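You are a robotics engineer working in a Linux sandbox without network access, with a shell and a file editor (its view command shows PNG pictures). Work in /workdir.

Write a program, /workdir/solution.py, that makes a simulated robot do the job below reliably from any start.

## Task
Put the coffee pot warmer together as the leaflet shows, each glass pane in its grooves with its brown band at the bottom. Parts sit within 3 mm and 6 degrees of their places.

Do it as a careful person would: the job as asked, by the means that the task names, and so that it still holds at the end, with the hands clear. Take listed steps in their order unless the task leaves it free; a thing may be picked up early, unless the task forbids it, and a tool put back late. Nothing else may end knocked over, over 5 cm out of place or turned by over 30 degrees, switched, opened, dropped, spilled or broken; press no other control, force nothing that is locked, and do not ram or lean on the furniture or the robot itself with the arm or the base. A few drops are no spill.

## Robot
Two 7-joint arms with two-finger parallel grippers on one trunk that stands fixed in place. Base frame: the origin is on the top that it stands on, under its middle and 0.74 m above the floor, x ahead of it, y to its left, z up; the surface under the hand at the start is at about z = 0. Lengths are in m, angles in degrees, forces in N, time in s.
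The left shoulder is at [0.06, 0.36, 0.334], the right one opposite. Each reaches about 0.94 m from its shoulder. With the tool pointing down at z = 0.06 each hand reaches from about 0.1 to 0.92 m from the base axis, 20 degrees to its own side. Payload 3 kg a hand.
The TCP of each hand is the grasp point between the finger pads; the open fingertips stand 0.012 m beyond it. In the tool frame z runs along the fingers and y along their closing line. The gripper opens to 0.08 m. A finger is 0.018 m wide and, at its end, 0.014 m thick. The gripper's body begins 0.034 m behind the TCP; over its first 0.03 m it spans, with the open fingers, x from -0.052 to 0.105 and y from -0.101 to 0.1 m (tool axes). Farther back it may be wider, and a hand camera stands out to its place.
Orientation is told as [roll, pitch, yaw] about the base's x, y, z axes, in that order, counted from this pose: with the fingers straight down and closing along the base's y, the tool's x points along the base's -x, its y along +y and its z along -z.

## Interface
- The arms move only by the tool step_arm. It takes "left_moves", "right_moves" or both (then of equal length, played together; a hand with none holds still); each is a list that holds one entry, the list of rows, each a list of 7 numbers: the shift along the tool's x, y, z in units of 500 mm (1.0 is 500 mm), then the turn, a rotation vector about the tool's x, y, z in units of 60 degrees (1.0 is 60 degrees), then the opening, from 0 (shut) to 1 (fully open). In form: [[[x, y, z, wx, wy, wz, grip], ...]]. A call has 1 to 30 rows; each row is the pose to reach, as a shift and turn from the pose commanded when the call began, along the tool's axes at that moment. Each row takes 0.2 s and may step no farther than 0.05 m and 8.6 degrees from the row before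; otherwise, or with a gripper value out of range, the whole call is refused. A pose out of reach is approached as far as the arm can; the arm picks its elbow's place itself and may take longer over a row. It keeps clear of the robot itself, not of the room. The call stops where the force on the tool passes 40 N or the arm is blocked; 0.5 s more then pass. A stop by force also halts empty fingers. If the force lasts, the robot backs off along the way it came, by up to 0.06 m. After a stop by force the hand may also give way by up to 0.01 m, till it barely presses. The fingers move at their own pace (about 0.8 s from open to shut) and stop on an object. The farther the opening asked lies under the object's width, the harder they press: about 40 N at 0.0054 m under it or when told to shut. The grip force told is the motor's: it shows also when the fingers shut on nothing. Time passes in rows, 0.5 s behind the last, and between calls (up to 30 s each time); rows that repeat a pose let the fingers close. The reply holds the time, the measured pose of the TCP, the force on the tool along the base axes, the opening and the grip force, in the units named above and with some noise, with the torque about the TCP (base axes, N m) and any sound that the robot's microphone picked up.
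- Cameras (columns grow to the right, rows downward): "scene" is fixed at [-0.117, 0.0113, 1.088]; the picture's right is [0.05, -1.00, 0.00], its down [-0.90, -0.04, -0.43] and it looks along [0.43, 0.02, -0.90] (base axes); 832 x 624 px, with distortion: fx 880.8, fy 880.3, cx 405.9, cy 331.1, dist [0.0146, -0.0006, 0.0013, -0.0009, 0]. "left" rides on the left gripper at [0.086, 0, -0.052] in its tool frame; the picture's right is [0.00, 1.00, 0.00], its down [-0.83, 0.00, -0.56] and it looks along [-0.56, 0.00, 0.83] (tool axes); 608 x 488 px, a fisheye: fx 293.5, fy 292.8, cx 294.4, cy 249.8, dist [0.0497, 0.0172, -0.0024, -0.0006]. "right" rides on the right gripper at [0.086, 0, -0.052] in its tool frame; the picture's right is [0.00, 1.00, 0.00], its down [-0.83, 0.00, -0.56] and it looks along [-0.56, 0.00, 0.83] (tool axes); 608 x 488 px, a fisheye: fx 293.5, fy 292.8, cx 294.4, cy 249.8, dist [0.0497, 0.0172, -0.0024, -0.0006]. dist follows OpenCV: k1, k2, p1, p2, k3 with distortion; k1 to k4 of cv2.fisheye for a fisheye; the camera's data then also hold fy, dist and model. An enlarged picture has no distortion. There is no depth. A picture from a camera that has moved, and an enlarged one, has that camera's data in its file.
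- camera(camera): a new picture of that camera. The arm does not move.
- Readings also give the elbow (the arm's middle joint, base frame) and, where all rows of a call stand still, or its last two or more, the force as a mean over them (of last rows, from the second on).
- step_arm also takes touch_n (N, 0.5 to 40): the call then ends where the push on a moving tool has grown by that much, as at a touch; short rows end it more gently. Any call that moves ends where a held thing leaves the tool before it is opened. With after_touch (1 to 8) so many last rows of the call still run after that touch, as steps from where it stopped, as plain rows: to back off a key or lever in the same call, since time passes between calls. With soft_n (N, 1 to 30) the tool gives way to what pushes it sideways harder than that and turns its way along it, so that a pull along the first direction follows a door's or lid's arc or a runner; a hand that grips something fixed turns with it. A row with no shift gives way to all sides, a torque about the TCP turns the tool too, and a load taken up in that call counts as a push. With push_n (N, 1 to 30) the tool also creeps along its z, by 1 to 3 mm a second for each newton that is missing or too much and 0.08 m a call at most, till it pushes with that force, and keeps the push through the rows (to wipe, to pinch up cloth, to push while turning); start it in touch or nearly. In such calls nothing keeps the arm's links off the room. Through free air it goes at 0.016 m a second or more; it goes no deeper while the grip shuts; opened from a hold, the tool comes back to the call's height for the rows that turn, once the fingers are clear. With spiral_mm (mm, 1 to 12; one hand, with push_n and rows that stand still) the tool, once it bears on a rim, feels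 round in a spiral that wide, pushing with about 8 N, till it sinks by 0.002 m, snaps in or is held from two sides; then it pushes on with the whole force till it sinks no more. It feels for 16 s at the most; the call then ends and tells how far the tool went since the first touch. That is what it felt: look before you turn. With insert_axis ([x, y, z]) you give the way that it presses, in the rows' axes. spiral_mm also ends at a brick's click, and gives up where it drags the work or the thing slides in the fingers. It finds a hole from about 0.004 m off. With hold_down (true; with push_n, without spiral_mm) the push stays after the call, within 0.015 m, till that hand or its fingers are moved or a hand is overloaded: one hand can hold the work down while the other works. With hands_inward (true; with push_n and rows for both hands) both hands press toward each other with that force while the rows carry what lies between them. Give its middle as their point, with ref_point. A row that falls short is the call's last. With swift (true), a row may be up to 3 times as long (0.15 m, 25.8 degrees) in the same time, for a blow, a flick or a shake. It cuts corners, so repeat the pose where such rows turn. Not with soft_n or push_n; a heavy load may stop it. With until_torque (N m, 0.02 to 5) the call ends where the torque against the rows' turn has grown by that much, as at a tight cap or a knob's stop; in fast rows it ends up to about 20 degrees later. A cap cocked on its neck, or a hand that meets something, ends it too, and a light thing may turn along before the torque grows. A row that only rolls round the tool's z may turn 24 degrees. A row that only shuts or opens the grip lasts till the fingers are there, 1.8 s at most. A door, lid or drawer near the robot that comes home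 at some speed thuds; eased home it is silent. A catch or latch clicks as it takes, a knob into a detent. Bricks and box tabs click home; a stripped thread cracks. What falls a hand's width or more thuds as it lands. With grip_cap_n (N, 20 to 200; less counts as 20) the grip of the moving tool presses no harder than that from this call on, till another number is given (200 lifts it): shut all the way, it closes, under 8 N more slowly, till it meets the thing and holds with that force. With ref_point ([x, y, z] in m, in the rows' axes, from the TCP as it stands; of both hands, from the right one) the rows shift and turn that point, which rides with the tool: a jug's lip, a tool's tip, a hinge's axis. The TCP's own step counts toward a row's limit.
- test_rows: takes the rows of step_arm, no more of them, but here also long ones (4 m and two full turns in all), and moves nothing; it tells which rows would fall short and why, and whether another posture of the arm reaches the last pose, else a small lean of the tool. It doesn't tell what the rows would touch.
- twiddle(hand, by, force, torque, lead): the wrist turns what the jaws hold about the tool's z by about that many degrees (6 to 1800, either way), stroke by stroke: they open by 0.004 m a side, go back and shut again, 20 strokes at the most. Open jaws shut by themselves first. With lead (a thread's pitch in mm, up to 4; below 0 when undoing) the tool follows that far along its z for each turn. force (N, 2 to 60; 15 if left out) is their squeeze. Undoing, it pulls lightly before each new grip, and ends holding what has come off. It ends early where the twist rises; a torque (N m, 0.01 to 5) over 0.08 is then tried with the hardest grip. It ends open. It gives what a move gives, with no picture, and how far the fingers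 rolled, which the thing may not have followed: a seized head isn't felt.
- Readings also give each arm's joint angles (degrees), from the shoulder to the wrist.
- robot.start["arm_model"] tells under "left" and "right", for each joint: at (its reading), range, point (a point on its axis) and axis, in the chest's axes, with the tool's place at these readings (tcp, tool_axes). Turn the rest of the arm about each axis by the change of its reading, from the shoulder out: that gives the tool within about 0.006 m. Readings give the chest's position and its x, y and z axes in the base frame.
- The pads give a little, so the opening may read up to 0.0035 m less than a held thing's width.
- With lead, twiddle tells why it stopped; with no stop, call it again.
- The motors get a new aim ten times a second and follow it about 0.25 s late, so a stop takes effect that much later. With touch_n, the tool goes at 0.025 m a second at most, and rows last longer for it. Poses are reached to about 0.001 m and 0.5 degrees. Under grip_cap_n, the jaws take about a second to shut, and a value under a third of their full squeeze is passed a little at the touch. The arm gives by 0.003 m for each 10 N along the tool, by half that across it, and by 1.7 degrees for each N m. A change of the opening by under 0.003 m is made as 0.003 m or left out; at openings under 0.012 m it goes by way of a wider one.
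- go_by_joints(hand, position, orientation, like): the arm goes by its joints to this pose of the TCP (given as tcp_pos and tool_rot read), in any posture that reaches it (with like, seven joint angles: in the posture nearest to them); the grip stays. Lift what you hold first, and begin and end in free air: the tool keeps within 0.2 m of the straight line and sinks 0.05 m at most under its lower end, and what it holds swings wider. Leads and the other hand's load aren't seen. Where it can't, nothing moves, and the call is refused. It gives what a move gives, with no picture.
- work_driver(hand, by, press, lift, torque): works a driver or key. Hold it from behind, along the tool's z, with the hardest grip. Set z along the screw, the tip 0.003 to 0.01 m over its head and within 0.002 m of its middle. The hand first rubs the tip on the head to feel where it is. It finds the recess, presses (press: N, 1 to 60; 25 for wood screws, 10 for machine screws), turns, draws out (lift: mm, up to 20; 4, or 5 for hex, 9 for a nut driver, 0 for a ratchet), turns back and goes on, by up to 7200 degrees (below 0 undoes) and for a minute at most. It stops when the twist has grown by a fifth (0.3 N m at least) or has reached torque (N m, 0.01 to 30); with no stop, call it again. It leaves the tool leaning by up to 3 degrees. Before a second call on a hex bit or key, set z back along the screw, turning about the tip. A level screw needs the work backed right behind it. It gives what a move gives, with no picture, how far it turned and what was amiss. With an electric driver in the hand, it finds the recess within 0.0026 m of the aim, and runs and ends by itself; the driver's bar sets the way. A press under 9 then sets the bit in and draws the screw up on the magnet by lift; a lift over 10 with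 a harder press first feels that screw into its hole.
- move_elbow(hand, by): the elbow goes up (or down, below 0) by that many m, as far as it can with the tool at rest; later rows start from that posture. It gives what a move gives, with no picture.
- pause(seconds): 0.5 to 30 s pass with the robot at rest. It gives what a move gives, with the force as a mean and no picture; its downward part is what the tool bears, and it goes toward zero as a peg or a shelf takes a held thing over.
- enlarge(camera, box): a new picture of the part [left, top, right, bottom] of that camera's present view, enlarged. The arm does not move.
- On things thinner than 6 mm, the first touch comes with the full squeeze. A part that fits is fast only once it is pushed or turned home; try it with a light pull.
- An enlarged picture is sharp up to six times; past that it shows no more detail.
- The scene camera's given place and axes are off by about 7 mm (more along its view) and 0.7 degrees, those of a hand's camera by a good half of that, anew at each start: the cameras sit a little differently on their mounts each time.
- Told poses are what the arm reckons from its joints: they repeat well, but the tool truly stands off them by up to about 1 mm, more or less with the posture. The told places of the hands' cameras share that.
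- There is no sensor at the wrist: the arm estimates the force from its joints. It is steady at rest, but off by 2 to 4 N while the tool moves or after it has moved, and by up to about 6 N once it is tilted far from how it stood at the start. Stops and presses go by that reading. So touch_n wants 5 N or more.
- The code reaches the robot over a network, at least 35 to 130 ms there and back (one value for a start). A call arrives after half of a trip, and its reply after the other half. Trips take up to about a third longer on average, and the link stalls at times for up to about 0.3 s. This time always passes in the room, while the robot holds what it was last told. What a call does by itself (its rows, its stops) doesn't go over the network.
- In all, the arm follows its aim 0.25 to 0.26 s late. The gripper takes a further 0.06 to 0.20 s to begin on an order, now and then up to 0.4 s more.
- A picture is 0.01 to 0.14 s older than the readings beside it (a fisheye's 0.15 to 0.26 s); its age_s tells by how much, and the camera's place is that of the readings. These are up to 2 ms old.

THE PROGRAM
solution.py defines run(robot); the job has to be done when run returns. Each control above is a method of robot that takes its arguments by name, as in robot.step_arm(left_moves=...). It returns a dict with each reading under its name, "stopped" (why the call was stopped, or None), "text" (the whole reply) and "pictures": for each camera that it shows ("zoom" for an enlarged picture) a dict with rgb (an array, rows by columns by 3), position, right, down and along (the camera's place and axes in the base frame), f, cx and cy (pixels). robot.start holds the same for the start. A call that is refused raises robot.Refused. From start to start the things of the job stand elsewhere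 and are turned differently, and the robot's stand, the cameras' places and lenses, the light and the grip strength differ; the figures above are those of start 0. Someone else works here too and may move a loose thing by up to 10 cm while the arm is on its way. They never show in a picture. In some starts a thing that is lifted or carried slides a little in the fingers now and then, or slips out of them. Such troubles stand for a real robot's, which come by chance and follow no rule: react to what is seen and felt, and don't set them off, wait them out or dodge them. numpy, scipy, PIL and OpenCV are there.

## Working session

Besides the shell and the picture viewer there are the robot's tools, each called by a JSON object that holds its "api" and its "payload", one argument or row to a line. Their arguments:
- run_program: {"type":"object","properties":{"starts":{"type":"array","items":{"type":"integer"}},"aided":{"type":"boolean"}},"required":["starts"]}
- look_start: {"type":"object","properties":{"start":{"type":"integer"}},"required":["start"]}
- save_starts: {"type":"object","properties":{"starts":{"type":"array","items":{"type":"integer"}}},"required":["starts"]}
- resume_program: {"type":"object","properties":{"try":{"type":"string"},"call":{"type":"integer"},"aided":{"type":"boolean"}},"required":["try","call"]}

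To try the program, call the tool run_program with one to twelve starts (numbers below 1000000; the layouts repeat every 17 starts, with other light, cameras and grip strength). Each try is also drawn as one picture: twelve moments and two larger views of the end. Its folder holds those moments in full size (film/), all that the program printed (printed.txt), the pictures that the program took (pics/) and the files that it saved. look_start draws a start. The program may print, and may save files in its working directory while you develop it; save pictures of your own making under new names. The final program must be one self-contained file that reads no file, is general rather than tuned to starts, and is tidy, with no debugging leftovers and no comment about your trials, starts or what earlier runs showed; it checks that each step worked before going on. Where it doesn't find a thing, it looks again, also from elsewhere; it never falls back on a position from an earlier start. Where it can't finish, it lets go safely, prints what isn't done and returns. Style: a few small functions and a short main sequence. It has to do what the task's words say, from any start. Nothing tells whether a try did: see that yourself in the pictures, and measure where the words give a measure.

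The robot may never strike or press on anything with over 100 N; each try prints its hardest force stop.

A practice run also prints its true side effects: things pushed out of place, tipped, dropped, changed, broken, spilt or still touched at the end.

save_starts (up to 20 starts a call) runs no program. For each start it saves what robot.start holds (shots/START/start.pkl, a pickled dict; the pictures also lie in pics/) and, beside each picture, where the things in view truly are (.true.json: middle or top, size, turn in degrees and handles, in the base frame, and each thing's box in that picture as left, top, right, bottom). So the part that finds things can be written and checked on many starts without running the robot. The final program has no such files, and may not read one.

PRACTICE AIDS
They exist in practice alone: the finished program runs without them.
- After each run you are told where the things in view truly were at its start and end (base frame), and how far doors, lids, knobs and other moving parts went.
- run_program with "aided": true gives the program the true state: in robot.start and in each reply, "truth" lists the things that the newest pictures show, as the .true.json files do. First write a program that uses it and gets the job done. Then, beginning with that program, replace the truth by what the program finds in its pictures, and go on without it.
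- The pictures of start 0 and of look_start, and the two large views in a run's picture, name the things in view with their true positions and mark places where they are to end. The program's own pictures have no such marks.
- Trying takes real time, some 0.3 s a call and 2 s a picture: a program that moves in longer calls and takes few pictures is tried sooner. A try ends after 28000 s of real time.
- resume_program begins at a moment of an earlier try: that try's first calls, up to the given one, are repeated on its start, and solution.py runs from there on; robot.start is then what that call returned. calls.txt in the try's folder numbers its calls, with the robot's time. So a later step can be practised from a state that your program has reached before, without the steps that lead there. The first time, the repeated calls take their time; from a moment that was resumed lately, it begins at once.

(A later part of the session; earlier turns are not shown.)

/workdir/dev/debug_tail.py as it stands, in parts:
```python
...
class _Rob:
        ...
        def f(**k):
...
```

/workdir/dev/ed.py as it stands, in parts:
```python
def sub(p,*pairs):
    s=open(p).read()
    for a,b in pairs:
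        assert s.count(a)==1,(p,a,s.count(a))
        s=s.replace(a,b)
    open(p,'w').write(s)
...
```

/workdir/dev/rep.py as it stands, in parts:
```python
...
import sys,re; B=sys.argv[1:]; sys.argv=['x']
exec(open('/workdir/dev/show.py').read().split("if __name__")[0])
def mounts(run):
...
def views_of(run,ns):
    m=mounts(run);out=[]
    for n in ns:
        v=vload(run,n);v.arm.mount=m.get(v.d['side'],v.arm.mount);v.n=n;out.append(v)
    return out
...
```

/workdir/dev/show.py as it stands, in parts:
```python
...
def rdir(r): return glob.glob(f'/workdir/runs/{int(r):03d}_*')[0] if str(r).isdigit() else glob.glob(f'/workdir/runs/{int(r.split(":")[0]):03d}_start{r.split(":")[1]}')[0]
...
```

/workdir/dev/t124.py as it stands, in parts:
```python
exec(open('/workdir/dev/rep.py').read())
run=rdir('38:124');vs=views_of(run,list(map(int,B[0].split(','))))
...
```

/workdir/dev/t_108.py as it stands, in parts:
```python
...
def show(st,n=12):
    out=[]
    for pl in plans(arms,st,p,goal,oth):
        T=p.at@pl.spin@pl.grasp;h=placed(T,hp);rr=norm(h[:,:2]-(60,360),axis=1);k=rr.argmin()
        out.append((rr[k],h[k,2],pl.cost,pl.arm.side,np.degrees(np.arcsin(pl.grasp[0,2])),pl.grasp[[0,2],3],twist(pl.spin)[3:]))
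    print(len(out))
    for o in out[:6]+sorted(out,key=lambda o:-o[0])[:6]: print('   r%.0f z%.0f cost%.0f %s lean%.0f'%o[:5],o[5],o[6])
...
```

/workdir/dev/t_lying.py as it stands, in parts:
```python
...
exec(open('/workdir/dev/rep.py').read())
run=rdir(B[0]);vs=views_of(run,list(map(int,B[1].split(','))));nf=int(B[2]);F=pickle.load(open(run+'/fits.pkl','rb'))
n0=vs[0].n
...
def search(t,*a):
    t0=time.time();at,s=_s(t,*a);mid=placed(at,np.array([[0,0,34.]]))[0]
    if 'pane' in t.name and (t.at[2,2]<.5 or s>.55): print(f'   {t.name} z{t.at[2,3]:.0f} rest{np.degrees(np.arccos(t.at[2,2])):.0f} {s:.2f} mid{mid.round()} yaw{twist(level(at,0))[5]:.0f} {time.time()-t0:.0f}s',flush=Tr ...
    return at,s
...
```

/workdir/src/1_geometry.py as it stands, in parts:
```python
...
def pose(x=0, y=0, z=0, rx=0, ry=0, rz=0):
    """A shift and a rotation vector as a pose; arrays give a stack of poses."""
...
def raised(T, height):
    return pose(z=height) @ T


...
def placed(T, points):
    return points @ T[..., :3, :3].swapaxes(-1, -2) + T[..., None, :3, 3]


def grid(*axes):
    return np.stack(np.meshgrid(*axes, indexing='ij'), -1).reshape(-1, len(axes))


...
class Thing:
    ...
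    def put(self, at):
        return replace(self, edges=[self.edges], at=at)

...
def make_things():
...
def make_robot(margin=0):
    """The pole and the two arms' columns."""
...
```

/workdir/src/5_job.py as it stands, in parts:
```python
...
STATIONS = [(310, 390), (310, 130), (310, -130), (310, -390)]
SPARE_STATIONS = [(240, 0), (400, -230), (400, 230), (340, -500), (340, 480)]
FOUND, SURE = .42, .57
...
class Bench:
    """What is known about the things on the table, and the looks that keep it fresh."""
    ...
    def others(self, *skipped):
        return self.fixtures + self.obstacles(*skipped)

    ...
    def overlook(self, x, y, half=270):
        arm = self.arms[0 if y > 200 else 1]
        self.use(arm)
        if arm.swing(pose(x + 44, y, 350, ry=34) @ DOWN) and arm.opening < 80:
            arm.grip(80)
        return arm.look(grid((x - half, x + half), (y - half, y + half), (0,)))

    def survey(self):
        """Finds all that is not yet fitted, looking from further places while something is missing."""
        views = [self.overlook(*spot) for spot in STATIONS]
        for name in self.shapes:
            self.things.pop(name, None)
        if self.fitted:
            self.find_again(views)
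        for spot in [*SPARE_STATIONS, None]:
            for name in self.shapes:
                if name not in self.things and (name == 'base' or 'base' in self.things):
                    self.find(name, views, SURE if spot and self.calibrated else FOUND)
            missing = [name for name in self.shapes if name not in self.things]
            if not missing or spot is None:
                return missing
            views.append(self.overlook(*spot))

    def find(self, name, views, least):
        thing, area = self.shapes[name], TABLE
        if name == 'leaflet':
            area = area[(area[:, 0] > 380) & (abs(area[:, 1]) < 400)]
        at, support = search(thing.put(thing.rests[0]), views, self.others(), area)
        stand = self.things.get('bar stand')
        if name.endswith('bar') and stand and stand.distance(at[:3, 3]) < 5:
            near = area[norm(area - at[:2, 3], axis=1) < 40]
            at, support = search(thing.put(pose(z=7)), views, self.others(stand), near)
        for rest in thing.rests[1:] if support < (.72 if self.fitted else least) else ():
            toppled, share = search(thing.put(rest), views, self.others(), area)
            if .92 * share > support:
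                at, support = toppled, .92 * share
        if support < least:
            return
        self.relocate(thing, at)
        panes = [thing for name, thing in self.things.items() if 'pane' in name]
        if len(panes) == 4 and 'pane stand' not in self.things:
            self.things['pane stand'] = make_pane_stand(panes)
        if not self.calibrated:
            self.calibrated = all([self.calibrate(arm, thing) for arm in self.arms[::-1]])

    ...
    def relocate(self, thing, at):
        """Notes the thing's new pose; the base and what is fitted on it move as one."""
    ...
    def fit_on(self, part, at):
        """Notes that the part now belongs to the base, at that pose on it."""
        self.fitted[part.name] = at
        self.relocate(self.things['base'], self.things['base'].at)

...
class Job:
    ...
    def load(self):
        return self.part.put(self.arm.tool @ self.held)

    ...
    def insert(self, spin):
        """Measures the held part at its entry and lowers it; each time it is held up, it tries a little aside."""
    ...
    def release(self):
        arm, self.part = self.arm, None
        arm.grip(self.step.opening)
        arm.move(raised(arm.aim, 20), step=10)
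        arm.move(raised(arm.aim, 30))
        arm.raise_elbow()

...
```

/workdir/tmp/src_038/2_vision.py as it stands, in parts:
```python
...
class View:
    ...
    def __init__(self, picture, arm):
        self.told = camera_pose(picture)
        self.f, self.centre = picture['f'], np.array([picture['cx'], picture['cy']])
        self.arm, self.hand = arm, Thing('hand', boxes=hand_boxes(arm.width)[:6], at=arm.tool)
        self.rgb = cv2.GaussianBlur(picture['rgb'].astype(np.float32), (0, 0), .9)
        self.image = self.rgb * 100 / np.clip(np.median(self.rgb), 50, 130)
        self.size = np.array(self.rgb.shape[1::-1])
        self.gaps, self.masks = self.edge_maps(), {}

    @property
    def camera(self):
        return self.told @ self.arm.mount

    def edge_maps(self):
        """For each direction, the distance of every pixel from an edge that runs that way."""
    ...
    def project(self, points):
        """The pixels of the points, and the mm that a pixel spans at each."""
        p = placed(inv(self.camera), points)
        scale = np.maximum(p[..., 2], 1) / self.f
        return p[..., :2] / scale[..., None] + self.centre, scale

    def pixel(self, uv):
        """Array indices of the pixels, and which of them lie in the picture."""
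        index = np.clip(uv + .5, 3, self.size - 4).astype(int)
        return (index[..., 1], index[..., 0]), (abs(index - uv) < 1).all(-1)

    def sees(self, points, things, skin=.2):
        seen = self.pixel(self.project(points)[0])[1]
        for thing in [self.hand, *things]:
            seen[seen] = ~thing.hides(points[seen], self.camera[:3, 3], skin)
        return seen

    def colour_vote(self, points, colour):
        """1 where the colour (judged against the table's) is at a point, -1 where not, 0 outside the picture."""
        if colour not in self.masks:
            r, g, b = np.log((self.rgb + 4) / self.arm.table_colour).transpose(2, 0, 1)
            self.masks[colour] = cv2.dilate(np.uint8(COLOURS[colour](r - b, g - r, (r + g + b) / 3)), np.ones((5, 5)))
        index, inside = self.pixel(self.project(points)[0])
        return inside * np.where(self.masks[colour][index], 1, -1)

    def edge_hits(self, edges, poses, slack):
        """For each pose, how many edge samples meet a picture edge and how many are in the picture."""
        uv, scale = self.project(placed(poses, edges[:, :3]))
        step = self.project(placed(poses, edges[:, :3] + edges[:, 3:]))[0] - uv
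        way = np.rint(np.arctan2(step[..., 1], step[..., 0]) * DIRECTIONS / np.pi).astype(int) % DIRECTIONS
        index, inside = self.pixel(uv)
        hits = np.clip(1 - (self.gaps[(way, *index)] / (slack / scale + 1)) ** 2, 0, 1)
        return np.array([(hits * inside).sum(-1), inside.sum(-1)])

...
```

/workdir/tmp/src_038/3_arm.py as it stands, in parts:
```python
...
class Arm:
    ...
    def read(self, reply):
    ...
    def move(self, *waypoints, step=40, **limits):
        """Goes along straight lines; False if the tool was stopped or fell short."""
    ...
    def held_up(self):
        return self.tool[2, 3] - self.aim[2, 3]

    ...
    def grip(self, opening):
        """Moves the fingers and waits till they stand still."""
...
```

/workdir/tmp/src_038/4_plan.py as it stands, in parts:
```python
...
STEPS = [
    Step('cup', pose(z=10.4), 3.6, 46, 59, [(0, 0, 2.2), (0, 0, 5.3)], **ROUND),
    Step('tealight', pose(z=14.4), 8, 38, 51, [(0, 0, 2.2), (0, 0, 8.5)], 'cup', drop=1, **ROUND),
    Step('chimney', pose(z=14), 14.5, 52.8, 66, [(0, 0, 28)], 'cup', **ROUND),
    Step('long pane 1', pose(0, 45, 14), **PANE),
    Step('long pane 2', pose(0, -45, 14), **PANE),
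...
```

View /workdir/tmp/show.png

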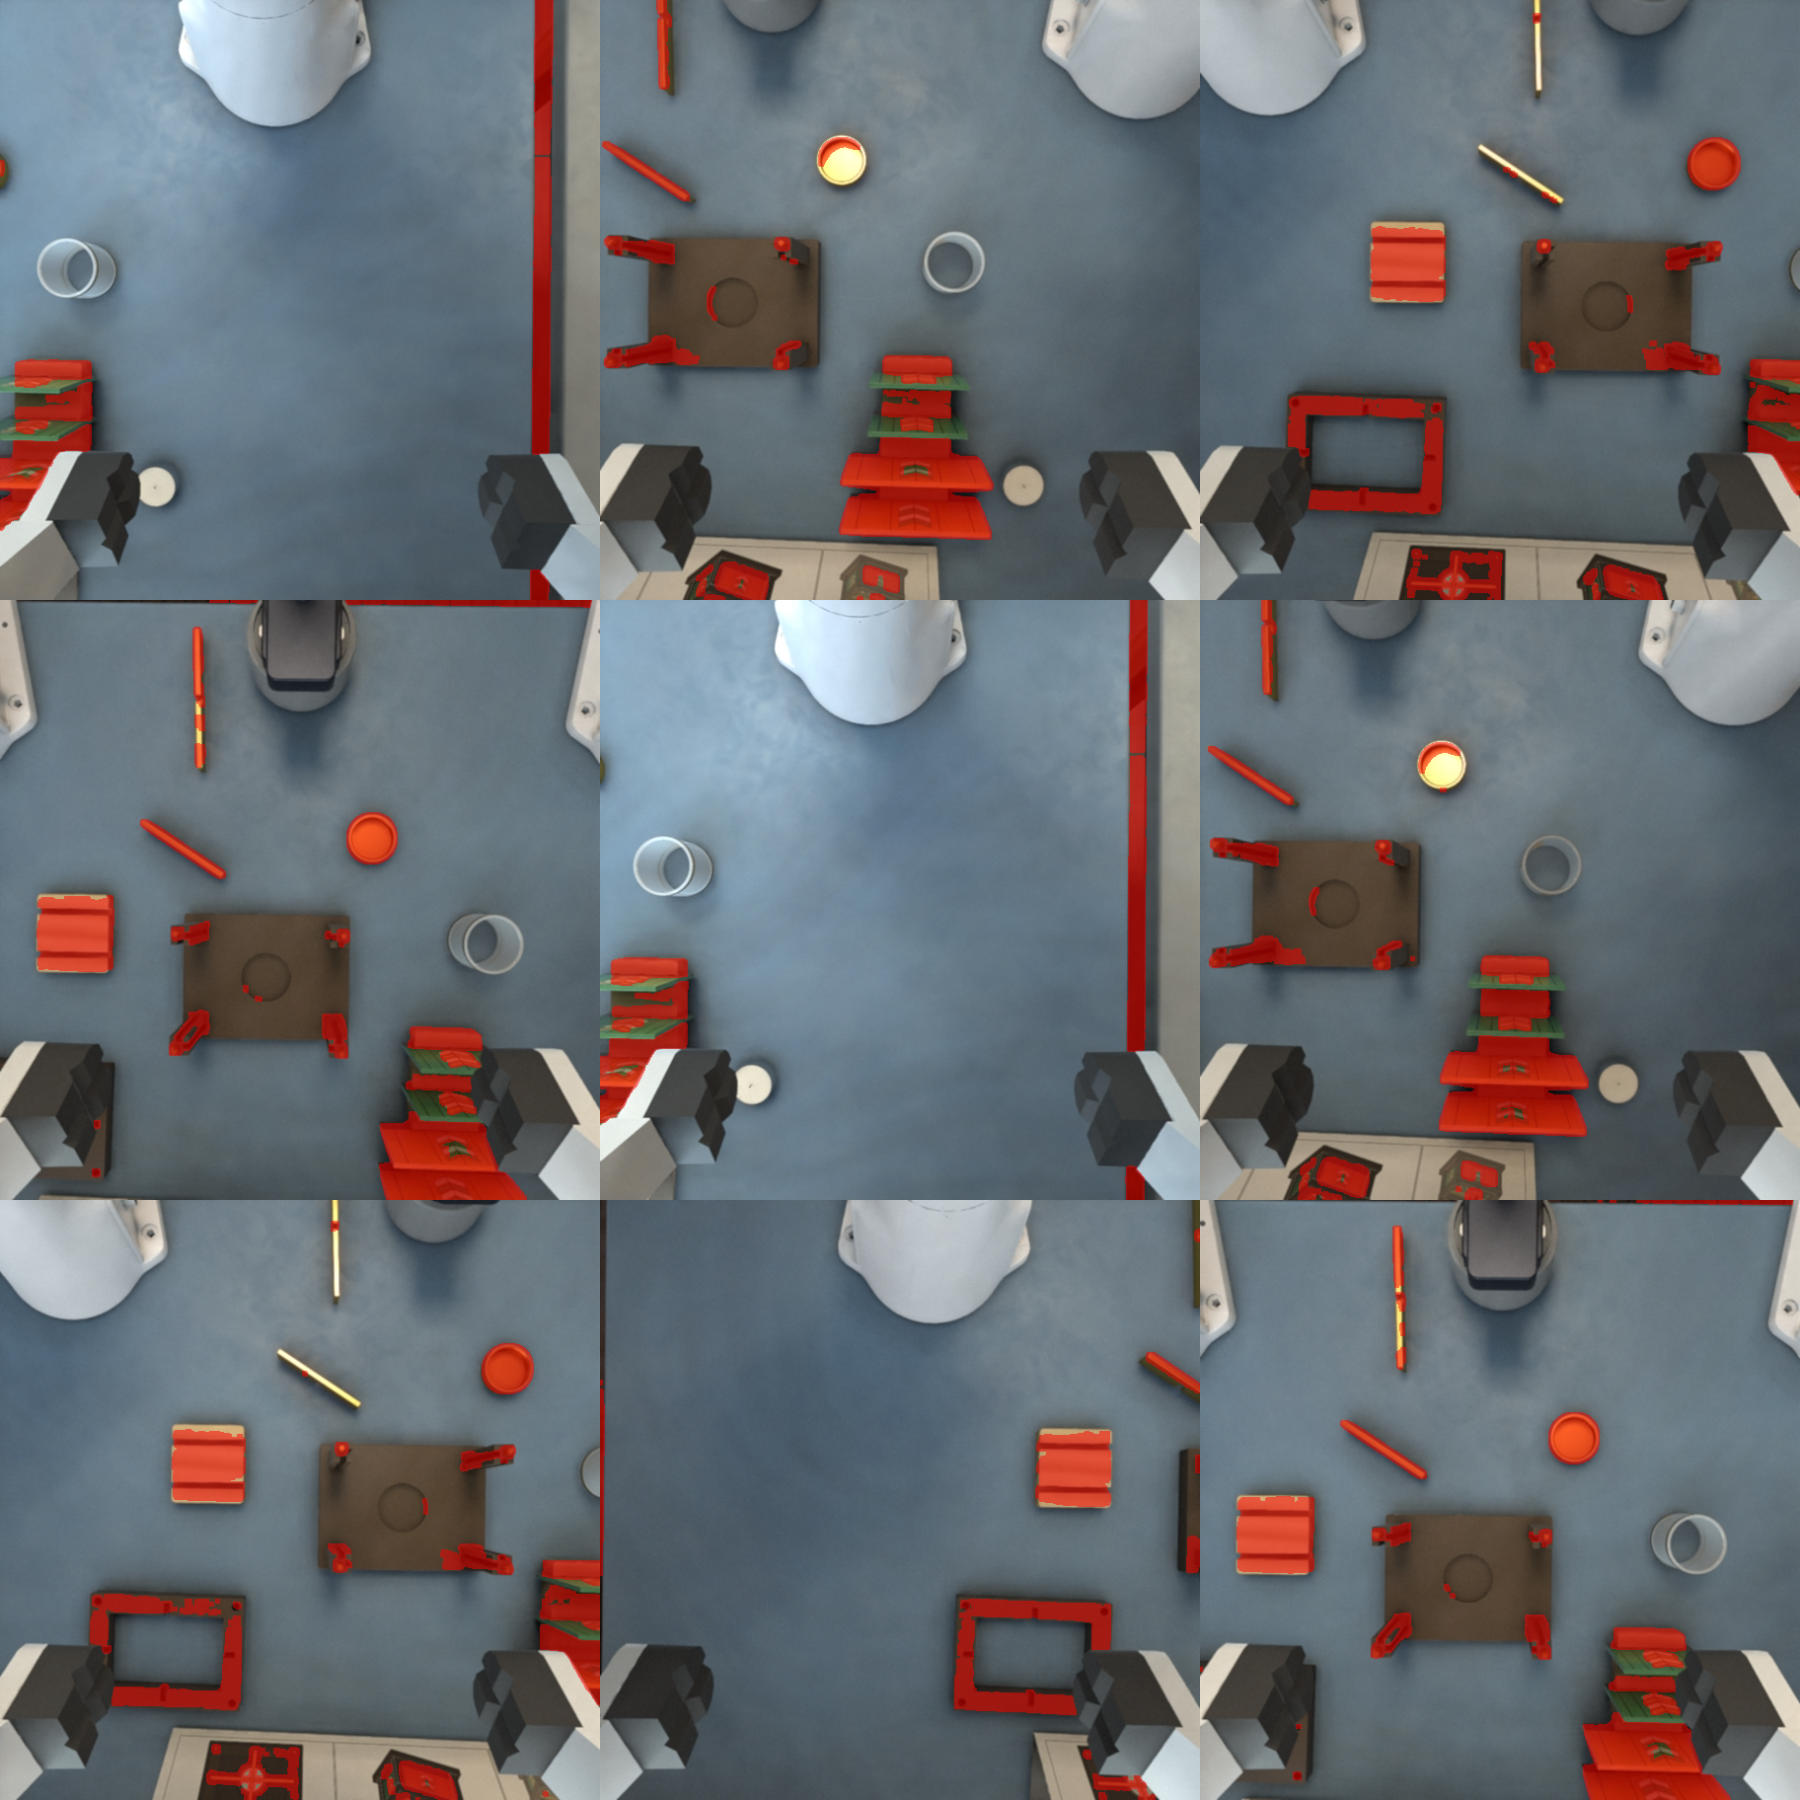

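```bash
cd /workdir; for s in $(seq 114 125); do echo "$s $(tail -1 runs/038_start$s/log.txt) $(stat -c %y runs/038_start$s/v001.pkl | cut -c12-19) $(stat -c %y runs/038_start$s/log.txt | cut -c12-19) first-survey-passes: $(grep -m1 -B200 'settle cup' runs/038_start$s/log.txt | grep search | awk '{print $2}' | uniq | wc -l)"; done; grep -B8 -A8 "c91\] STOP" runs/038_start114/log.txt | cut -c1-220; echo; grep -B8 -A8 "c83\] STOP" runs/038_start118/log.txt | cut -c1-220; sed -n 88,93p runs/038_start114/calls.txt | cut -c1-300
```

```text
114 [708s c400] real 1550s cpu 187s 04:15:36 04:41:00 first-survey-passes: 3
115 [635s c374] real 1511s cpu 179s 04:14:57 04:39:48 first-survey-passes: 2
116 [709s c414] real 1652s cpu 196s 04:14:32 04:41:44 first-survey-passes: 2
117 [671s c395] real 1497s cpu 149s 04:14:57 04:39:35 first-survey-passes: 2
118 [613s c377] real 1361s cpu 133s 04:15:24 04:37:42 first-survey-passes: 2
119 [658s c395] real 1443s cpu 138s 04:15:35 04:39:14 first-survey-passes: 2
120 [770s c339] real 1686s cpu 294s 04:14:51 04:42:40 first-survey-passes: 2
121 [948s c354] real 2439s cpu 890s 04:15:27 04:55:45 first-survey-passes: 7
122 [967s c515] real 2119s cpu 364s 04:14:55 04:49:57 first-survey-passes: 2
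123 [706s c406] real 1756s cpu 275s 04:14:30 04:43:28 first-survey-passes: 2
124 [1812s c448] real 5483s cpu 3331s 04:14:29 05:45:33 first-survey-passes: 9
125 [638s c385] real 1476s cpu 148s 04:14:31 04:38:48 first-survey-passes: 2
[208s c82]   v16 find_in_fingers cup 0.71 d[-0.2   0.6   0.81  0.04  0.02 -0.  ] 
[208s c82]   v16 settle base 0.77 d[-0.62  1.45 -0.17  0.04  0.05 -0.34] 
[215s c86]   v17 find_in_fingers cup 0.70 d[-0.12  0.83  0.72  0.08  0.11  0.  ] 
[215s c86]   v17 settle base 0.67 d[ 0.42  0.19 -0.05 -0.07 -0.09 -0.05] 
[217s c87]     move True z31.8 off[ 0.02 -0.37  0.13] goal F[-0.8, -0.2, 0.5] w45.0
[218s c88]     move True z27.8 off[ 0.22  0.73 -0.17] goal F[-0.7, -0.6, 0.5] w45.0
[219s c89]     move True z27.8 off[ 0.02  0.63 -0.17] goal F[-0.7, -0.6, 0.4] w45.0
[220s c90]     move True z25.7 off[0.22 0.53 1.43] goal F[-1.5, 1.4, 3.0] w45.0
[221s c91] STOP step_arm stopped in row 1 (right hand): the force on the tool passed its limit at 40 N (the readings are from after the stop); the commanded pose is now the measured one | []
[222s c92] grip right 59 -> 59.0 F0.1 at[315.  -29.3  26.5]
[223s c94] elbow [ 41.9  11.2   9.1 152.6  -6.9  16.3 -32.4]
[224s c96]   v18 settle base 0.76 d[-0.41 -0.3   0.14  0.08  0.1   0.09] 
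[224s c96]   v18 settle cup 0.68 d[ 0.53 -0.15  0.06 -0.02 -0.27  0.  ] 
[224s c96] FITTED cup [ 0.53 -0.15  0.    0.    0.    0.  ]
[251s c104]   v19 settle tealight 0.65 d[ 0.97  1.54  0.44 -0.    0.05  0.  ] 
[256s c107]   v20 settle tealight 0.69 d[-0.34 -0.11 -0.18  0.03  0.12 -0.  ] 
[259s c109]     move True z20.7 off[-0.56 -0.37  0.22] goal F[0.9, 0.7, 0.9] w51.0

[164s c74]   v15 find_in_fingers cup 0.67 d[-0.18  0.68 -0.15  0.14 -0.04 -0.  ] 
[164s c74]   v15 settle base 0.74 d[ 0.07  0.1   0.09 -0.06 -0.1   0.01] 
[172s c78]   v16 find_in_fingers cup 0.72 d[-0.46  0.66 -0.07  0.1  -0.   -0.  ] 
[172s c78]   v16 settle base 0.63 d[-0.19  0.09 -0.08  0.05 -0.06  0.01] 
[174s c79]     move True z33.0 off[-0.44 -0.11 -0.46] goal F[-1.0, -0.6, -0.2] w44.9
[175s c80]     move True z29.0 off[-0.54 -0.31  0.34] goal F[-1.2, -0.5, -1.3] w44.9
[176s c81]     move True z29.0 off[-0.64 -0.31  0.44] goal F[-1.4, -0.6, -1.2] w44.9
[176s c82]     move True z26.9 off[-0.54 -0.41  1.44] goal F[-3.0, 0.7, 2.1] w44.9
[177s c83] STOP step_arm stopped in row 1 (left hand): the force on the tool passed its limit at 40 N (the readings are from after the stop); the commanded pose is now the measured one | []
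[178s c84] grip left 59 -> 58.8 F0.1 at[314.9  19.2  27.3]
[180s c86] elbow [ 50.5  11.8   2.4 151.   -0.9  17.4 -36.7]
[181s c88]   v17 settle base 0.72 d[ 0.14 -0.08  0.14 -0.1   0.07 -0.08] 
[181s c88]   v17 settle cup 0.66 d[ 0.01 -0.43  0.23  0.1   0.02 -0.  ] 
[181s c88] FITTED cup [ 0.01 -0.43  0.    0.    0.   -0.  ]
[206s c96]   v18 settle tealight 0.68 d[-0.28  0.42 -0.39 -0.02 -0.02  0.  ] 
[212s c99]   v19 settle tealight 0.54 d[ 1.19  0.37 -0.75  0.03  0.09  0.  ] 
[214s c101]     move True z19.3 off[0.13 0.32 0.07] goal F[-0.2, 2.2, 1.8] w51.0
88 218.0 s step_arm
89 218.8 s step_arm
90 219.7 s step_arm
91 220.6 s step_arm
92 221.6 s step_arm
93 222.5 s step_arm
```

```bash
cd /workdir; grep -B22 -A14 -m1 "TROUBLE" runs/038_start120/log.txt | cut -c1-200; echo; grep -v search runs/038_start121/log.txt | cut -c1-220 | tail -42
```

```text
[109s c59]   search tealight 0.71 at[480.25 245.44  -0.01   0.  ] 
[109s c59]   search long bar 0.65 at[230.63 -72.62  -0.05 -86.07] 
[109s c59]   search short bar 0.83 at[ 166.65 -209.19   -0.07  178.66] 
[109s c59]   search chimney 0.84 at[107.62 -18.09   0.     0.  ] 
[159s c67]   v13 settle chimney 0.71 d[-0.7   0.09 -0.09  0.01  0.12 -0.  ] 
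[164s c70]   v14 settle chimney 0.66 d[ 0.05 -0.04  0.05  0.01 -0.12 -0.  ] 
[167s c72]     move True z42.6 off[0.11 0.44 0.21] goal F[-0.4, 0.8, -1.1] w66.0
[170s c74] grip right 0 -> 51.8 F29.8 at[108.3 -17.6  42.8]
[170s c75] TOOK chimney ('right', np.float64(10.1), np.float64(180.0), array([ -1.22,   0.  ,  42.62,   0.  , -24.  ,   0.  ]))
[175s c78]   v15 find_in_fingers chimney 0.77 d[ 0.71 -0.28 -0.28  0.02  0.14  0.  ] 
[182s c80]     move True z42.4 off[ 0.19 -0.2   0.7 ] goal F[0.8, 0.6, 0.2] w51.8
[184s c82] grip right 66 -> 66.0 F0.1 at[165.7 132.8  43. ]
[187s c85] elbow [ -64.9  -21.4  147.2  137.7   86.7   21.6 -108.2]
[188s c87]   v16 settle chimney 0.74 d[-0.7  -0.15 -0.02 -0.01 -0.02 -0.  ] 
[188s c87] NOTE aside chimney True
[214s c95]   v17 settle cup 0.86 d[ 0.02 -1.66  0.85 -0.02  0.03 -0.  ] 
[218s c98]   v18 settle cup 0.86 d[ 0.31 -0.35 -0.02 -0.01 -0.02 -0.  ] 
[221s c100]     move True z18.1 off[ 0.11 -0.31  0.34] goal F[-1.0, -1.0, 0.6] w59.1
[223s c102] grip left 0 -> 44.6 F30.1 at[ 176.2 -124.1   18.4]
[224s c103] TOOK cup ('left', np.float64(8.8), np.float64(0.0), array([ 0. ,  0. , 17.3,  0. , -0. ,  0. ]))
[229s c104] STOP step_arm stopped in row 22 (left hand): the held thing left the tool; the commanded pose is now the measured one | ['heard: thud']
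[229s c104]     move False z143.3 off[ 0.65 -0.29 -0.4 ] goal[ 0.65 -0.29 -0.4 ] F[0.0, -2.1, 1.8] w16.5 q[-17.3  20.8  70.9 141.8 -34.7  36.4  -8.9]
[229s c104] TROUBLE the cup slipped out of the fingers
[240s c109] grip left 80 -> 79.9 F0.0 at[353.7 389.8 350.1]
[260s c119] grip right 80 -> 79.9 F0.2 at[353.8 130.2 349.5]
[276s c131]   search base 0.72 at[315.55 -29.43  -0.34  89.95] 
[276s c131]   search frame 0.87 at[ 408.59 -265.83    0.02  -86.42] 
[276s c131]   search leaflet 0.71 at[612.25 -32.3   -0.   -98.26] 
[276s c131]   search bar stand 0.71 at[ 276.24 -219.94    0.11   -0.09] 
[276s c131]   search long pane 1 0.87 at[377.42 179.49   6.01 -72.71] 
[276s c131]   search long pane 2 0.81 at[416.3  191.48   5.99 107.36] 
[276s c131]   search short pane 1 0.79 at[303.39 158.6    5.99 107.65] 
[276s c131]   search short pane 2 0.73 at[339.27 167.74   6.   -73.  ] 
[276s c131]   search cup 0.00 at[0. 0. 0. 0.] 
[276s c131]   search tealight 0.70 at[480.38 245.51  -0.02   0.  ] 
[276s c131]   search long bar 0.66 at[230.81 -72.13  -0.09  93.91] 
[276s c131]   search short bar 0.56 at[ 166.34 -208.65   -0.06  178.7 ] 

[607s c277] test: right hand would fall short: row 12 (row 12: the arm would meet the robot's body; short by 0.033 m and 0.0 degrees; another posture of the arm reaches the last pose)
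[607s c277] TOOK chimney None
[607s c277] NOTE aside chimney False
[607s c277] TOOK chimney None
[607s c278] test: right hand would fall short: row 12 (row 12: the arm would meet the robot's body; short by 0.012 m and 0.0 degrees; another posture of the arm reaches the last pose)
[607s c279] test: right hand would fall short: row 12 (row 12: the arm would meet the robot's body; short by 0.012 m and 0.0 degrees; another posture of the arm reaches the last pose)
[607s c280] test: right hand would fall short: row 12 (row 12: the arm would meet the robot's body; short by 0.034 m and 0.0 degrees; another posture of the arm reaches the last pose)
[607s c281] test: right hand would fall short: row 12 (row 12: the arm would meet the robot's body; short by 0.033 m and 0.0 degrees; another posture of the arm reaches the last pose)
[607s c281] TOOK chimney None
[607s c281] NOTE aside chimney False
[607s c281] TROUBLE the chimney cannot be reached
[727s c308] test: right hand would fall short: row 12 (row 12: the arm would meet the robot's body; short by 0.016 m and 0.0 degrees; another posture of the arm reaches the last pose)
[727s c309] test: right hand would fall short: row 12 (row 12: the arm would meet the robot's body; short by 0.016 m and 0.0 degrees; another posture of the arm reaches the last pose)
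[727s c310] test: right hand would fall short: row 12, 13, 14 (row 12: the arm would meet the robot's body; short by 0.036 m and 0.0 degrees; another posture of the arm reaches the last po
[727s c311] test: right hand would fall short: row 12, 13 (row 12: the arm would meet the robot's body; short by 0.036 m and 0.0 degrees; another posture of the arm reaches the last pose)
[727s c311] TOOK chimney None
[727s c311] NOTE aside chimney False
[727s c311] TOOK chimney None
[727s c312] test: right hand would fall short: row 12 (row 12: the arm would meet the robot's body; short by 0.016 m and 0.0 degrees; another posture of the arm reaches the last pose)
[727s c313] test: right hand would fall short: row 12 (row 12: the arm would meet the robot's body; short by 0.016 m and 0.0 degrees; another posture of the arm reaches the last pose)
[727s c314] test: right hand would fall short: row 12, 13, 14 (row 12: the arm would meet the robot's body; short by 0.036 m and 0.0 degrees; another posture of the arm reaches the last po
[727s c315] test: right hand would fall short: row 12, 13 (row 12: the arm would meet the robot's body; short by 0.036 m and 0.0 degrees; another posture of the arm reaches the last pose)
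[727s c315] TOOK chimney None
[727s c315] NOTE aside chimney False
[727s c315] TROUBLE the chimney cannot be reached
[857s c342] test: right hand would fall short: row 12 (row 12: the arm would meet the robot's body; short by 0.016 m and 0.0 degrees; another posture of the arm reaches the last pose)
[857s c343] test: right hand would fall short: row 12 (row 12: the arm would meet the robot's body; short by 0.015 m and 0.0 degrees; another posture of the arm reaches the last pose)
[857s c344] test: right hand would fall short: row 12, 13, 14 (row 12: the arm would meet the robot's body; short by 0.042 m and 0.0 degrees; another posture of the arm reaches the last po
[857s c345] test: right hand would fall short: row 12, 13 (row 12: the arm would meet the robot's body; short by 0.036 m and 0.0 degrees; another posture of the arm reaches the last pose)
[857s c346] test: right hand would fall short: row 12 (row 12: the arm would meet the robot's body; short by 0.03 m and 0.0 degrees; another posture of the arm reaches the last pose)
[857s c346] TOOK chimney None
[857s c346] NOTE aside chimney False
[857s c346] TOOK chimney None
[857s c347] test: right hand would fall short: row 12 (row 12: the arm would meet the robot's body; short by 0.016 m and 0.0 degrees; another posture of the arm reaches the last pose)
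[857s c348] test: right hand would fall short: row 12 (row 12: the arm would meet the robot's body; short by 0.015 m and 0.0 degrees; another posture of the arm reaches the last pose)
[857s c349] test: right hand would fall short: row 12, 13, 14 (row 12: the arm would meet the robot's body; short by 0.042 m and 0.0 degrees; another posture of the arm reaches the last po
[857s c350] test: right hand would fall short: row 12, 13 (row 12: the arm would meet the robot's body; short by 0.036 m and 0.0 degrees; another posture of the arm reaches the last pose)
[857s c351] test: right hand would fall short: row 12 (row 12: the arm would meet the robot's body; short by 0.03 m and 0.0 degrees; another posture of the arm reaches the last pose)
[857s c351] TOOK chimney None
[857s c351] NOTE aside chimney False
[857s c351] TROUBLE the chimney cannot be reached
[948s c354] real 2439s cpu 890s
```

```bash
cd /workdir; export OMP_NUM_THREADS=1; cat dev/ed.py | head -20; cat > tmp/e1.py <<'E'
import sys; sys.path.insert(0,'/workdir/dev')
from ed import *
sub('/workdir/src/2_vision.py',
("""        self.gaps, self.masks = self.edge_maps(), {}
""","""        self.gaps, self.masks = self.edge_maps(), {}
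        self.beside_fingers = np.ones(self.rgb.shape[:2], np.uint8)
        for corners in self.hand.boxes:
            outline = self.project(placed(arm.tool, grid(*corners.T)))[0]
            cv2.fillConvexPoly(self.beside_fingers, cv2.convexHull(outline.astype(np.int32)), 0)
"""),
("""    def sees(self, points, things, skin=.2):""",
'''    def free_pixel(self, uv):
        """The same for points on the table's things: what is behind the fingers counts as outside."""
        index, inside = self.pixel(uv)
        return index, inside & (self.beside_fingers[index] > 0)

    def sees(self, points, things, skin=.2):'''),
("""        index, inside = self.pixel(self.project(points)[0])
        return inside * np.where(""","""        index, inside = self.free_pixel(self.project(points)[0])
        return inside * np.where("""),
("""        index, inside = self.pixel(uv)
        hits =""","""        index, inside = self.free_pixel(uv)
        hits ="""))
sub('/workdir/src/5_job.py',
("SPARE_STATIONS = [(240, 0), (400, -230), (400, 230), (340, -500), (340, 480)]",
 "SPARE_STATIONS = [(240, 0)], [(400, -230), (400, 230), (340, -500), (340, 480)]"),
("""        for spot in [*SPARE_STATIONS, None]:
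            for name in self.shapes:
                if name not in self.things and (name == 'base' or 'base' in self.things):
                    self.find(name, views, SURE if spot and self.calibrated else FOUND)
            missing = [name for name in self.shapes if name not in self.things]
            if not missing or spot is None:
                return missing
            views.append(self.overlook(*spot))
""","""        for spots in [*SPARE_STATIONS, []]:
            for name in self.shapes:
                if name not in self.things and (name == 'base' or 'base' in self.things):
                    self.find(name, views, SURE if spots and self.calibrated else FOUND)
            missing = [name for name in self.shapes if name not in self.things]
            if not missing or not spots:
                return missing
            views += [self.overlook(*spot) for spot in spots]

    def other_rests(self, thing):
        \"\"\"The thing in each further way in which it may have come to rest; a round one may be on the base.\"\"\"
        borne = not thing.stand or thing.stand in self.things
        rests = [thing.put(rest) for rest in thing.rests[1:] if borne or rest[2, 3] < 10]
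        return [*rests, replace(thing.put(pose(z=12)), stand='base')] if thing.tubes else rests
"""),
("""        for rest in thing.rests[1:] if support < (.72 if self.fitted else least) else ():
            toppled, share = search(thing.put(rest), views, self.others(), area)
            if .92 * share > support:
                at, support = toppled, .92 * share
""","""        for rest in self.other_rests(thing) if support < (.72 if self.fitted else least) else ():
            fallen, share = search(rest, views, self.others(), area)
            if .92 * share > support:
                at, support = fallen, .92 * share
"""),
("""        arm, self.part = self.arm, None
        arm.grip(self.step.opening)
""","""        arm, self.part = self.arm, None
        if arm.held_up() > .6:
            arm.move(raised(arm.aim, arm.held_up() - .3))
        arm.grip(self.step.opening)
"""))
E
python tmp/e1.py; dev/build.sh; cat dev/off.py | head -30
cat > dev/t_all.py <<'E'
"""t_all.py run:start v1,v2,.. fitted_count [names] : replays Bench.find"""
exec(open('/workdir/dev/rep.py').read())
run=rdir(B[0]);vs=views_of(run,list(map(int,B[1].split(','))));nf=int(B[2]);F=pickle.load(open(run+'/fits.pkl','rb'))
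n0=vs[0].n
b=Bench.__new__(Bench);b.fixtures,b.shapes=make_robot(),make_things();b.things,b.fitted,b.calibrated={},{},True
base=[f for f in F if f[1]=='base' and (f[0]<n0 or n0==1)][-1 if n0>1 else 8][3];b.relocate(b.shapes['base'],base)
for st in STEPS[:nf]: b.fit_on(b.shapes[st.part],st.goal)
_s=search;out=[]
def search(t,*a):
    t0=time.time();at,s=_s(t,*a)
    out.append(f'{t.name}/{np.degrees(np.arccos(t.at[2,2])):.0f}/z{t.at[2,3]:.0f} {s:.2f} {at[:2,3].round()}');return at,s
t0=time.time()
for name in b.shapes:
    if name not in b.things and (len(B)<4 or any(k in name for k in B[3].split(','))): b.find(name,vs,SURE)
print(B[0],f'{time.time()-t0:.0f}s',' | '.join(out),'MISSING',[n for n in b.shapes if n not in b.things and len(B)<4])
E
(python dev/t_all.py 38:124 1,2,3,4 0; python dev/t_all.py 38:124 14,15,16,17 0) & (python dev/t_all.py 38:120 19,20,21,22 0;  python dev/t_all.py 38:120 19,20,21,22 1 tealight,chimney); wait
```

```text
def sub(p,*pairs):
    s=open(p).read()
    for a,b in pairs:
        assert s.count(a)==1,(p,a,s.count(a))
        s=s.replace(a,b)
    open(p,'w').write(s)
def between(p,a,b,new):
    s=open(p).read();i=s.index(a);j=s.index(b,i+1) if b else len(s)
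    open(p,'w').write(s[:i]+new+s[j:])
1403 solution.py
"""offline helpers: load src modules + saved pictures"""
import pickle,glob,sys,time,os
sys.path.insert(0,'/workdir/dev')
for f in sorted(glob.glob('/workdir/src/[0-9]_*.py')): exec(compile(open(f).read(),f,'exec'))
from sheet import sheet
np.set_printoptions(suppress=True,linewidth=200,precision=2)
class FakeArm:
    def __init__(s): s.mount=pose();s.table_colour=None
def toolpose(l,h):
    T=pose(*np.array(l[h+'_tcp_pos'])*1000);T[:3,:3]=Rotation.from_euler('xyz',l[h+'_tool_rot'],degrees=True).as_matrix()@np.diag([-1.,1,-1]);return T
def load(f,arms):
    d=pickle.load(open(f,'rb'));l=d['last'];p=d['pic']
    h=min(('left','right'),key=lambda h:norm(np.array(l[h+'_tcp_pos'])-p['position']))
    a=arms.setdefault(h,FakeArm());a.tool=toolpose(l,h);a.width=l[h+'_gripper_width']*1000
    v=View(p,a);v.last=l;v.raw=p['rgb']
    if a.table_colour is None: a.table_colour=np.median(v.rgb.reshape(-1,3),0)+4
    return v
def overlay(v,things,others=None,z=2,raw=None):
    im=cv2.resize((v.raw if raw is None else raw)[...,::-1],None,fx=z,fy=z,interpolation=cv2.INTER_CUBIC)
    for t in things:
        e=visible_edges(t,v,[o for o in (things if others is None else others) if o is not t])
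        if len(e):
            uv=v.project(placed(t.at,e[:,:3]))[0];w=v.edge_points(e,t.at,.15)[2]
            for p,ww in zip(uv,w): cv2.circle(im,tuple(((p+.5)*z*16-8).astype(int)),10*z,(0,255,0) if ww>.4 else (0,0,255),-1,cv2.LINE_AA,4)
    return im
KEY={'pane stand':'pane stand','base':'warmer base','frame':'crown','leaflet':'leaflet','bar stand':'bar stand','long pane':'orange','short pane':'green','cup':'candle cup','tealight':'tealight','long bar':'long brass','short bar':'short brass','chimney':'chimney'}
def truth_err(t,truth):
    key=KEY[t.name.rstrip(' 12')];c=[o for o in truth if key in o['name']]
    if not c: return None
    o=min(c,key=lambda o:norm(np.array(o['centre'][:2])*1000-t.at[:2,3]))
38:124 48s frame/0/z0 0.75 [ 458. -260.] | leaflet/0/z0 0.78 [643. -51.] | bar stand/0/z0 0.73 [ 277. -221.] | long pane 1/0/z6 0.73 [503. 142.] | long pane 2/0/z6 0.72 [463. 143.] | short pane 1/0/z6 0.66 [383. 145.] | short pane 2/0/z6 0.65 [424. 144.] | cup/0/z0 0.63 [177.  71.] | tealight/0/z0 0.68 [487. 246.] | long bar/0/z0 0.80 [ 44. -98.] | short bar/0/z0 0.74 [ 190. -113.] | chimney/0/z0 0.82 [277. 176.] MISSING []
38:120 53s frame/0/z0 0.87 [ 409. -266.] | leaflet/0/z0 0.76 [616. -33.] | bar stand/0/z0 0.71 [ 276. -220.] | long pane 1/0/z6 0.82 [380. 183.] | long pane 2/0/z6 0.74 [417. 192.] | short pane 1/0/z6 0.80 [303. 159.] | short pane 2/0/z6 0.67 [339. 168.] | cup/0/z0 0.00 [0. 0.] | cup/0/z12 0.73 [317. -30.] | tealight/0/z0 0.70 [480. 246.] | long bar/0/z0 0.66 [231. -72.] | short bar/0/z0 0.56 [ 166. -209.] | short bar/90/z16 0.10 [ 262. -212.] | short bar/90/z2 0.37 [ 167. -200.] | chimney/0/z0 0.82 [166. 135.] MISSING ['short bar']
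38:120 8s tealight/0/z0 0.70 [480. 246.] | tealight/0/z12 0.00 [0. 0.] | chimney/0/z0 0.82 [166. 135.] MISSING []
38:124 53s frame/0/z0 0.75 [ 458. -260.] | leaflet/0/z0 0.78 [644. -51.] | bar stand/0/z0 0.73 [ 275. -220.] | long pane 1/0/z6 0.73 [503. 142.] | long pane 2/0/z6 0.72 [462. 143.] | short pane 1/0/z6 0.66 [383. 145.] | short pane 2/0/z6 0.64 [424. 144.] | cup/0/z0 0.62 [177.  72.] | tealight/0/z0 0.68 [487. 246.] | long bar/0/z0 0.81 [ 46. -97.] | short bar/0/z0 0.74 [ 190. -113.] | chimney/0/z0 0.81 [277. 176.] MISSING []
```

```bash
cd /workdir; ls runs | grep -E "start(78|95)$"; for r in runs/027_start78 runs/030_start95; do cat $r/printed.txt | head -8; grep -E "tealight" $r/log.txt | cut -c1-170 | head -14; ls $r $r/film | head -20 | tr '\n' ' '; echo; done
```

```text
018_start78
027_start95
029_start78

cat: runs/027_start78/printed.txt: No such file or directory
grep: runs/027_start78/log.txt: No such file or directory
ls: cannot access 'runs/027_start78': No such file or directory
ls: cannot access 'runs/027_start78/film': No such file or directory
cat: runs/030_start95/printed.txt: No such file or directory
grep: runs/030_start95/log.txt: No such file or directory
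ls: cannot access 'runs/030_start95': No such file or directory
ls: cannot access 'runs/030_start95/film': No such file or directory
```

```bash
cd /workdir; for r in runs/029_start78 runs/027_start95; do cat $r/printed.txt | head -8; grep -E "tealight" $r/log.txt | cut -c1-170 | head -12; ls $r | grep -v pkl | tr '\n' ' '; echo; done; ls runs | grep -E "^0(27|30)_" | tr '\n' ' '; python - <<'E'
import cv2,glob
a=[sorted(glob.glob(f'/workdir/runs/{r}/film/*'))[-1] for r in ('029_start78','027_start95')];print(a)
ims=[cv2.imread(f) for f in a];cv2.imwrite('/workdir/tmp/show.png',cv2.hconcat([cv2.resize(i,(900,675)) for i in ims]))
E
```

```text
the tealight cannot be reached
the tealight cannot be reached
the tealight cannot be reached
the tealight cannot be reached
Not done: tealight
[303s c59]   search tealight 0.24 at[131.98  64.     0.02  -0.  ] 
[352s c67]   search tealight 0.72 at[-18.39 256.01  -0.07   0.  ] 
[418s c101] TOOK tealight None
[418s c101] NOTE aside tealight False
[531s c153] TOOK tealight None
[531s c153] NOTE aside tealight False
[531s c155] TOOK tealight None
[531s c173] TOOK tealight None
[531s c173] NOTE aside tealight False
[531s c173] TROUBLE the tealight cannot be reached
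[662s c198]   search tealight 0.24 at[143.36  82.82  -0.     0.  ] 
[699s c203]   search tealight 0.70 at[-18.44 255.41  -0.06   0.  ] 
calls.txt film film.png log.txt pics printed.txt solution.py 
the tealight is no longer where it was
not found: tealight
not found: tealight
not found: tealight
not found: tealight
Not done: tealight, chimney, long pane 1, long pane 2, short pane 1, short pane 2, frame, long bar, short bar
[104s c59]   search tealight 0.73 at[ 79.83 240.26  -0.    -0.  ] 
[155s c67]   v13 settle tealight 0.11 d[-6.38  1.35 -0.14 -0.01  0.01 -0.  ] 
[155s c67] TROUBLE the tealight is no longer where it was
[204s c95]   search tealight 0.35 at[151.    70.54   0.01  -0.  ] 
[241s c100]   search tealight 0.32 at[ 551.77 -362.87    0.01   -0.  ] 
[249s c105]   search tealight 0.29 at[  -5.69 -284.69    0.01   -0.  ] 
[267s c113]   search tealight 0.29 at[  -5.69 -284.69    0.01   -0.  ] 
[285s c121]   search tealight 0.29 at[  -5.69 -284.69    0.01   -0.  ] 
[302s c129]   search tealight 0.29 at[  -5.69 -284.69    0.01   -0.  ] 
[378s c163] TROUBLE not found: tealight
[431s c191]   search tealight 0.34 at[127.65 100.38  -0.01   0.  ] 
[468s c196]   search tealight 0.38 at[ 552.05 -359.24    0.03   -0.  ] 
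calls.txt film film.png log.txt pics printed.txt solution.py 
027_start100 027_start101 027_start90 027_start91 027_start92 027_start93 027_start94 027_start95 027_start96 027_start97 027_start98 027_start99 030_start102 030_start103 030_start104 030_start105 030_start106 030_start107 030_start108 030_start109 030_start110 030_start111 030_start112 030_start113 ['/workdir/runs/029_start78/film/11_1234s.png', '/workdir/runs/027_start95/film/11_814s.png']
```

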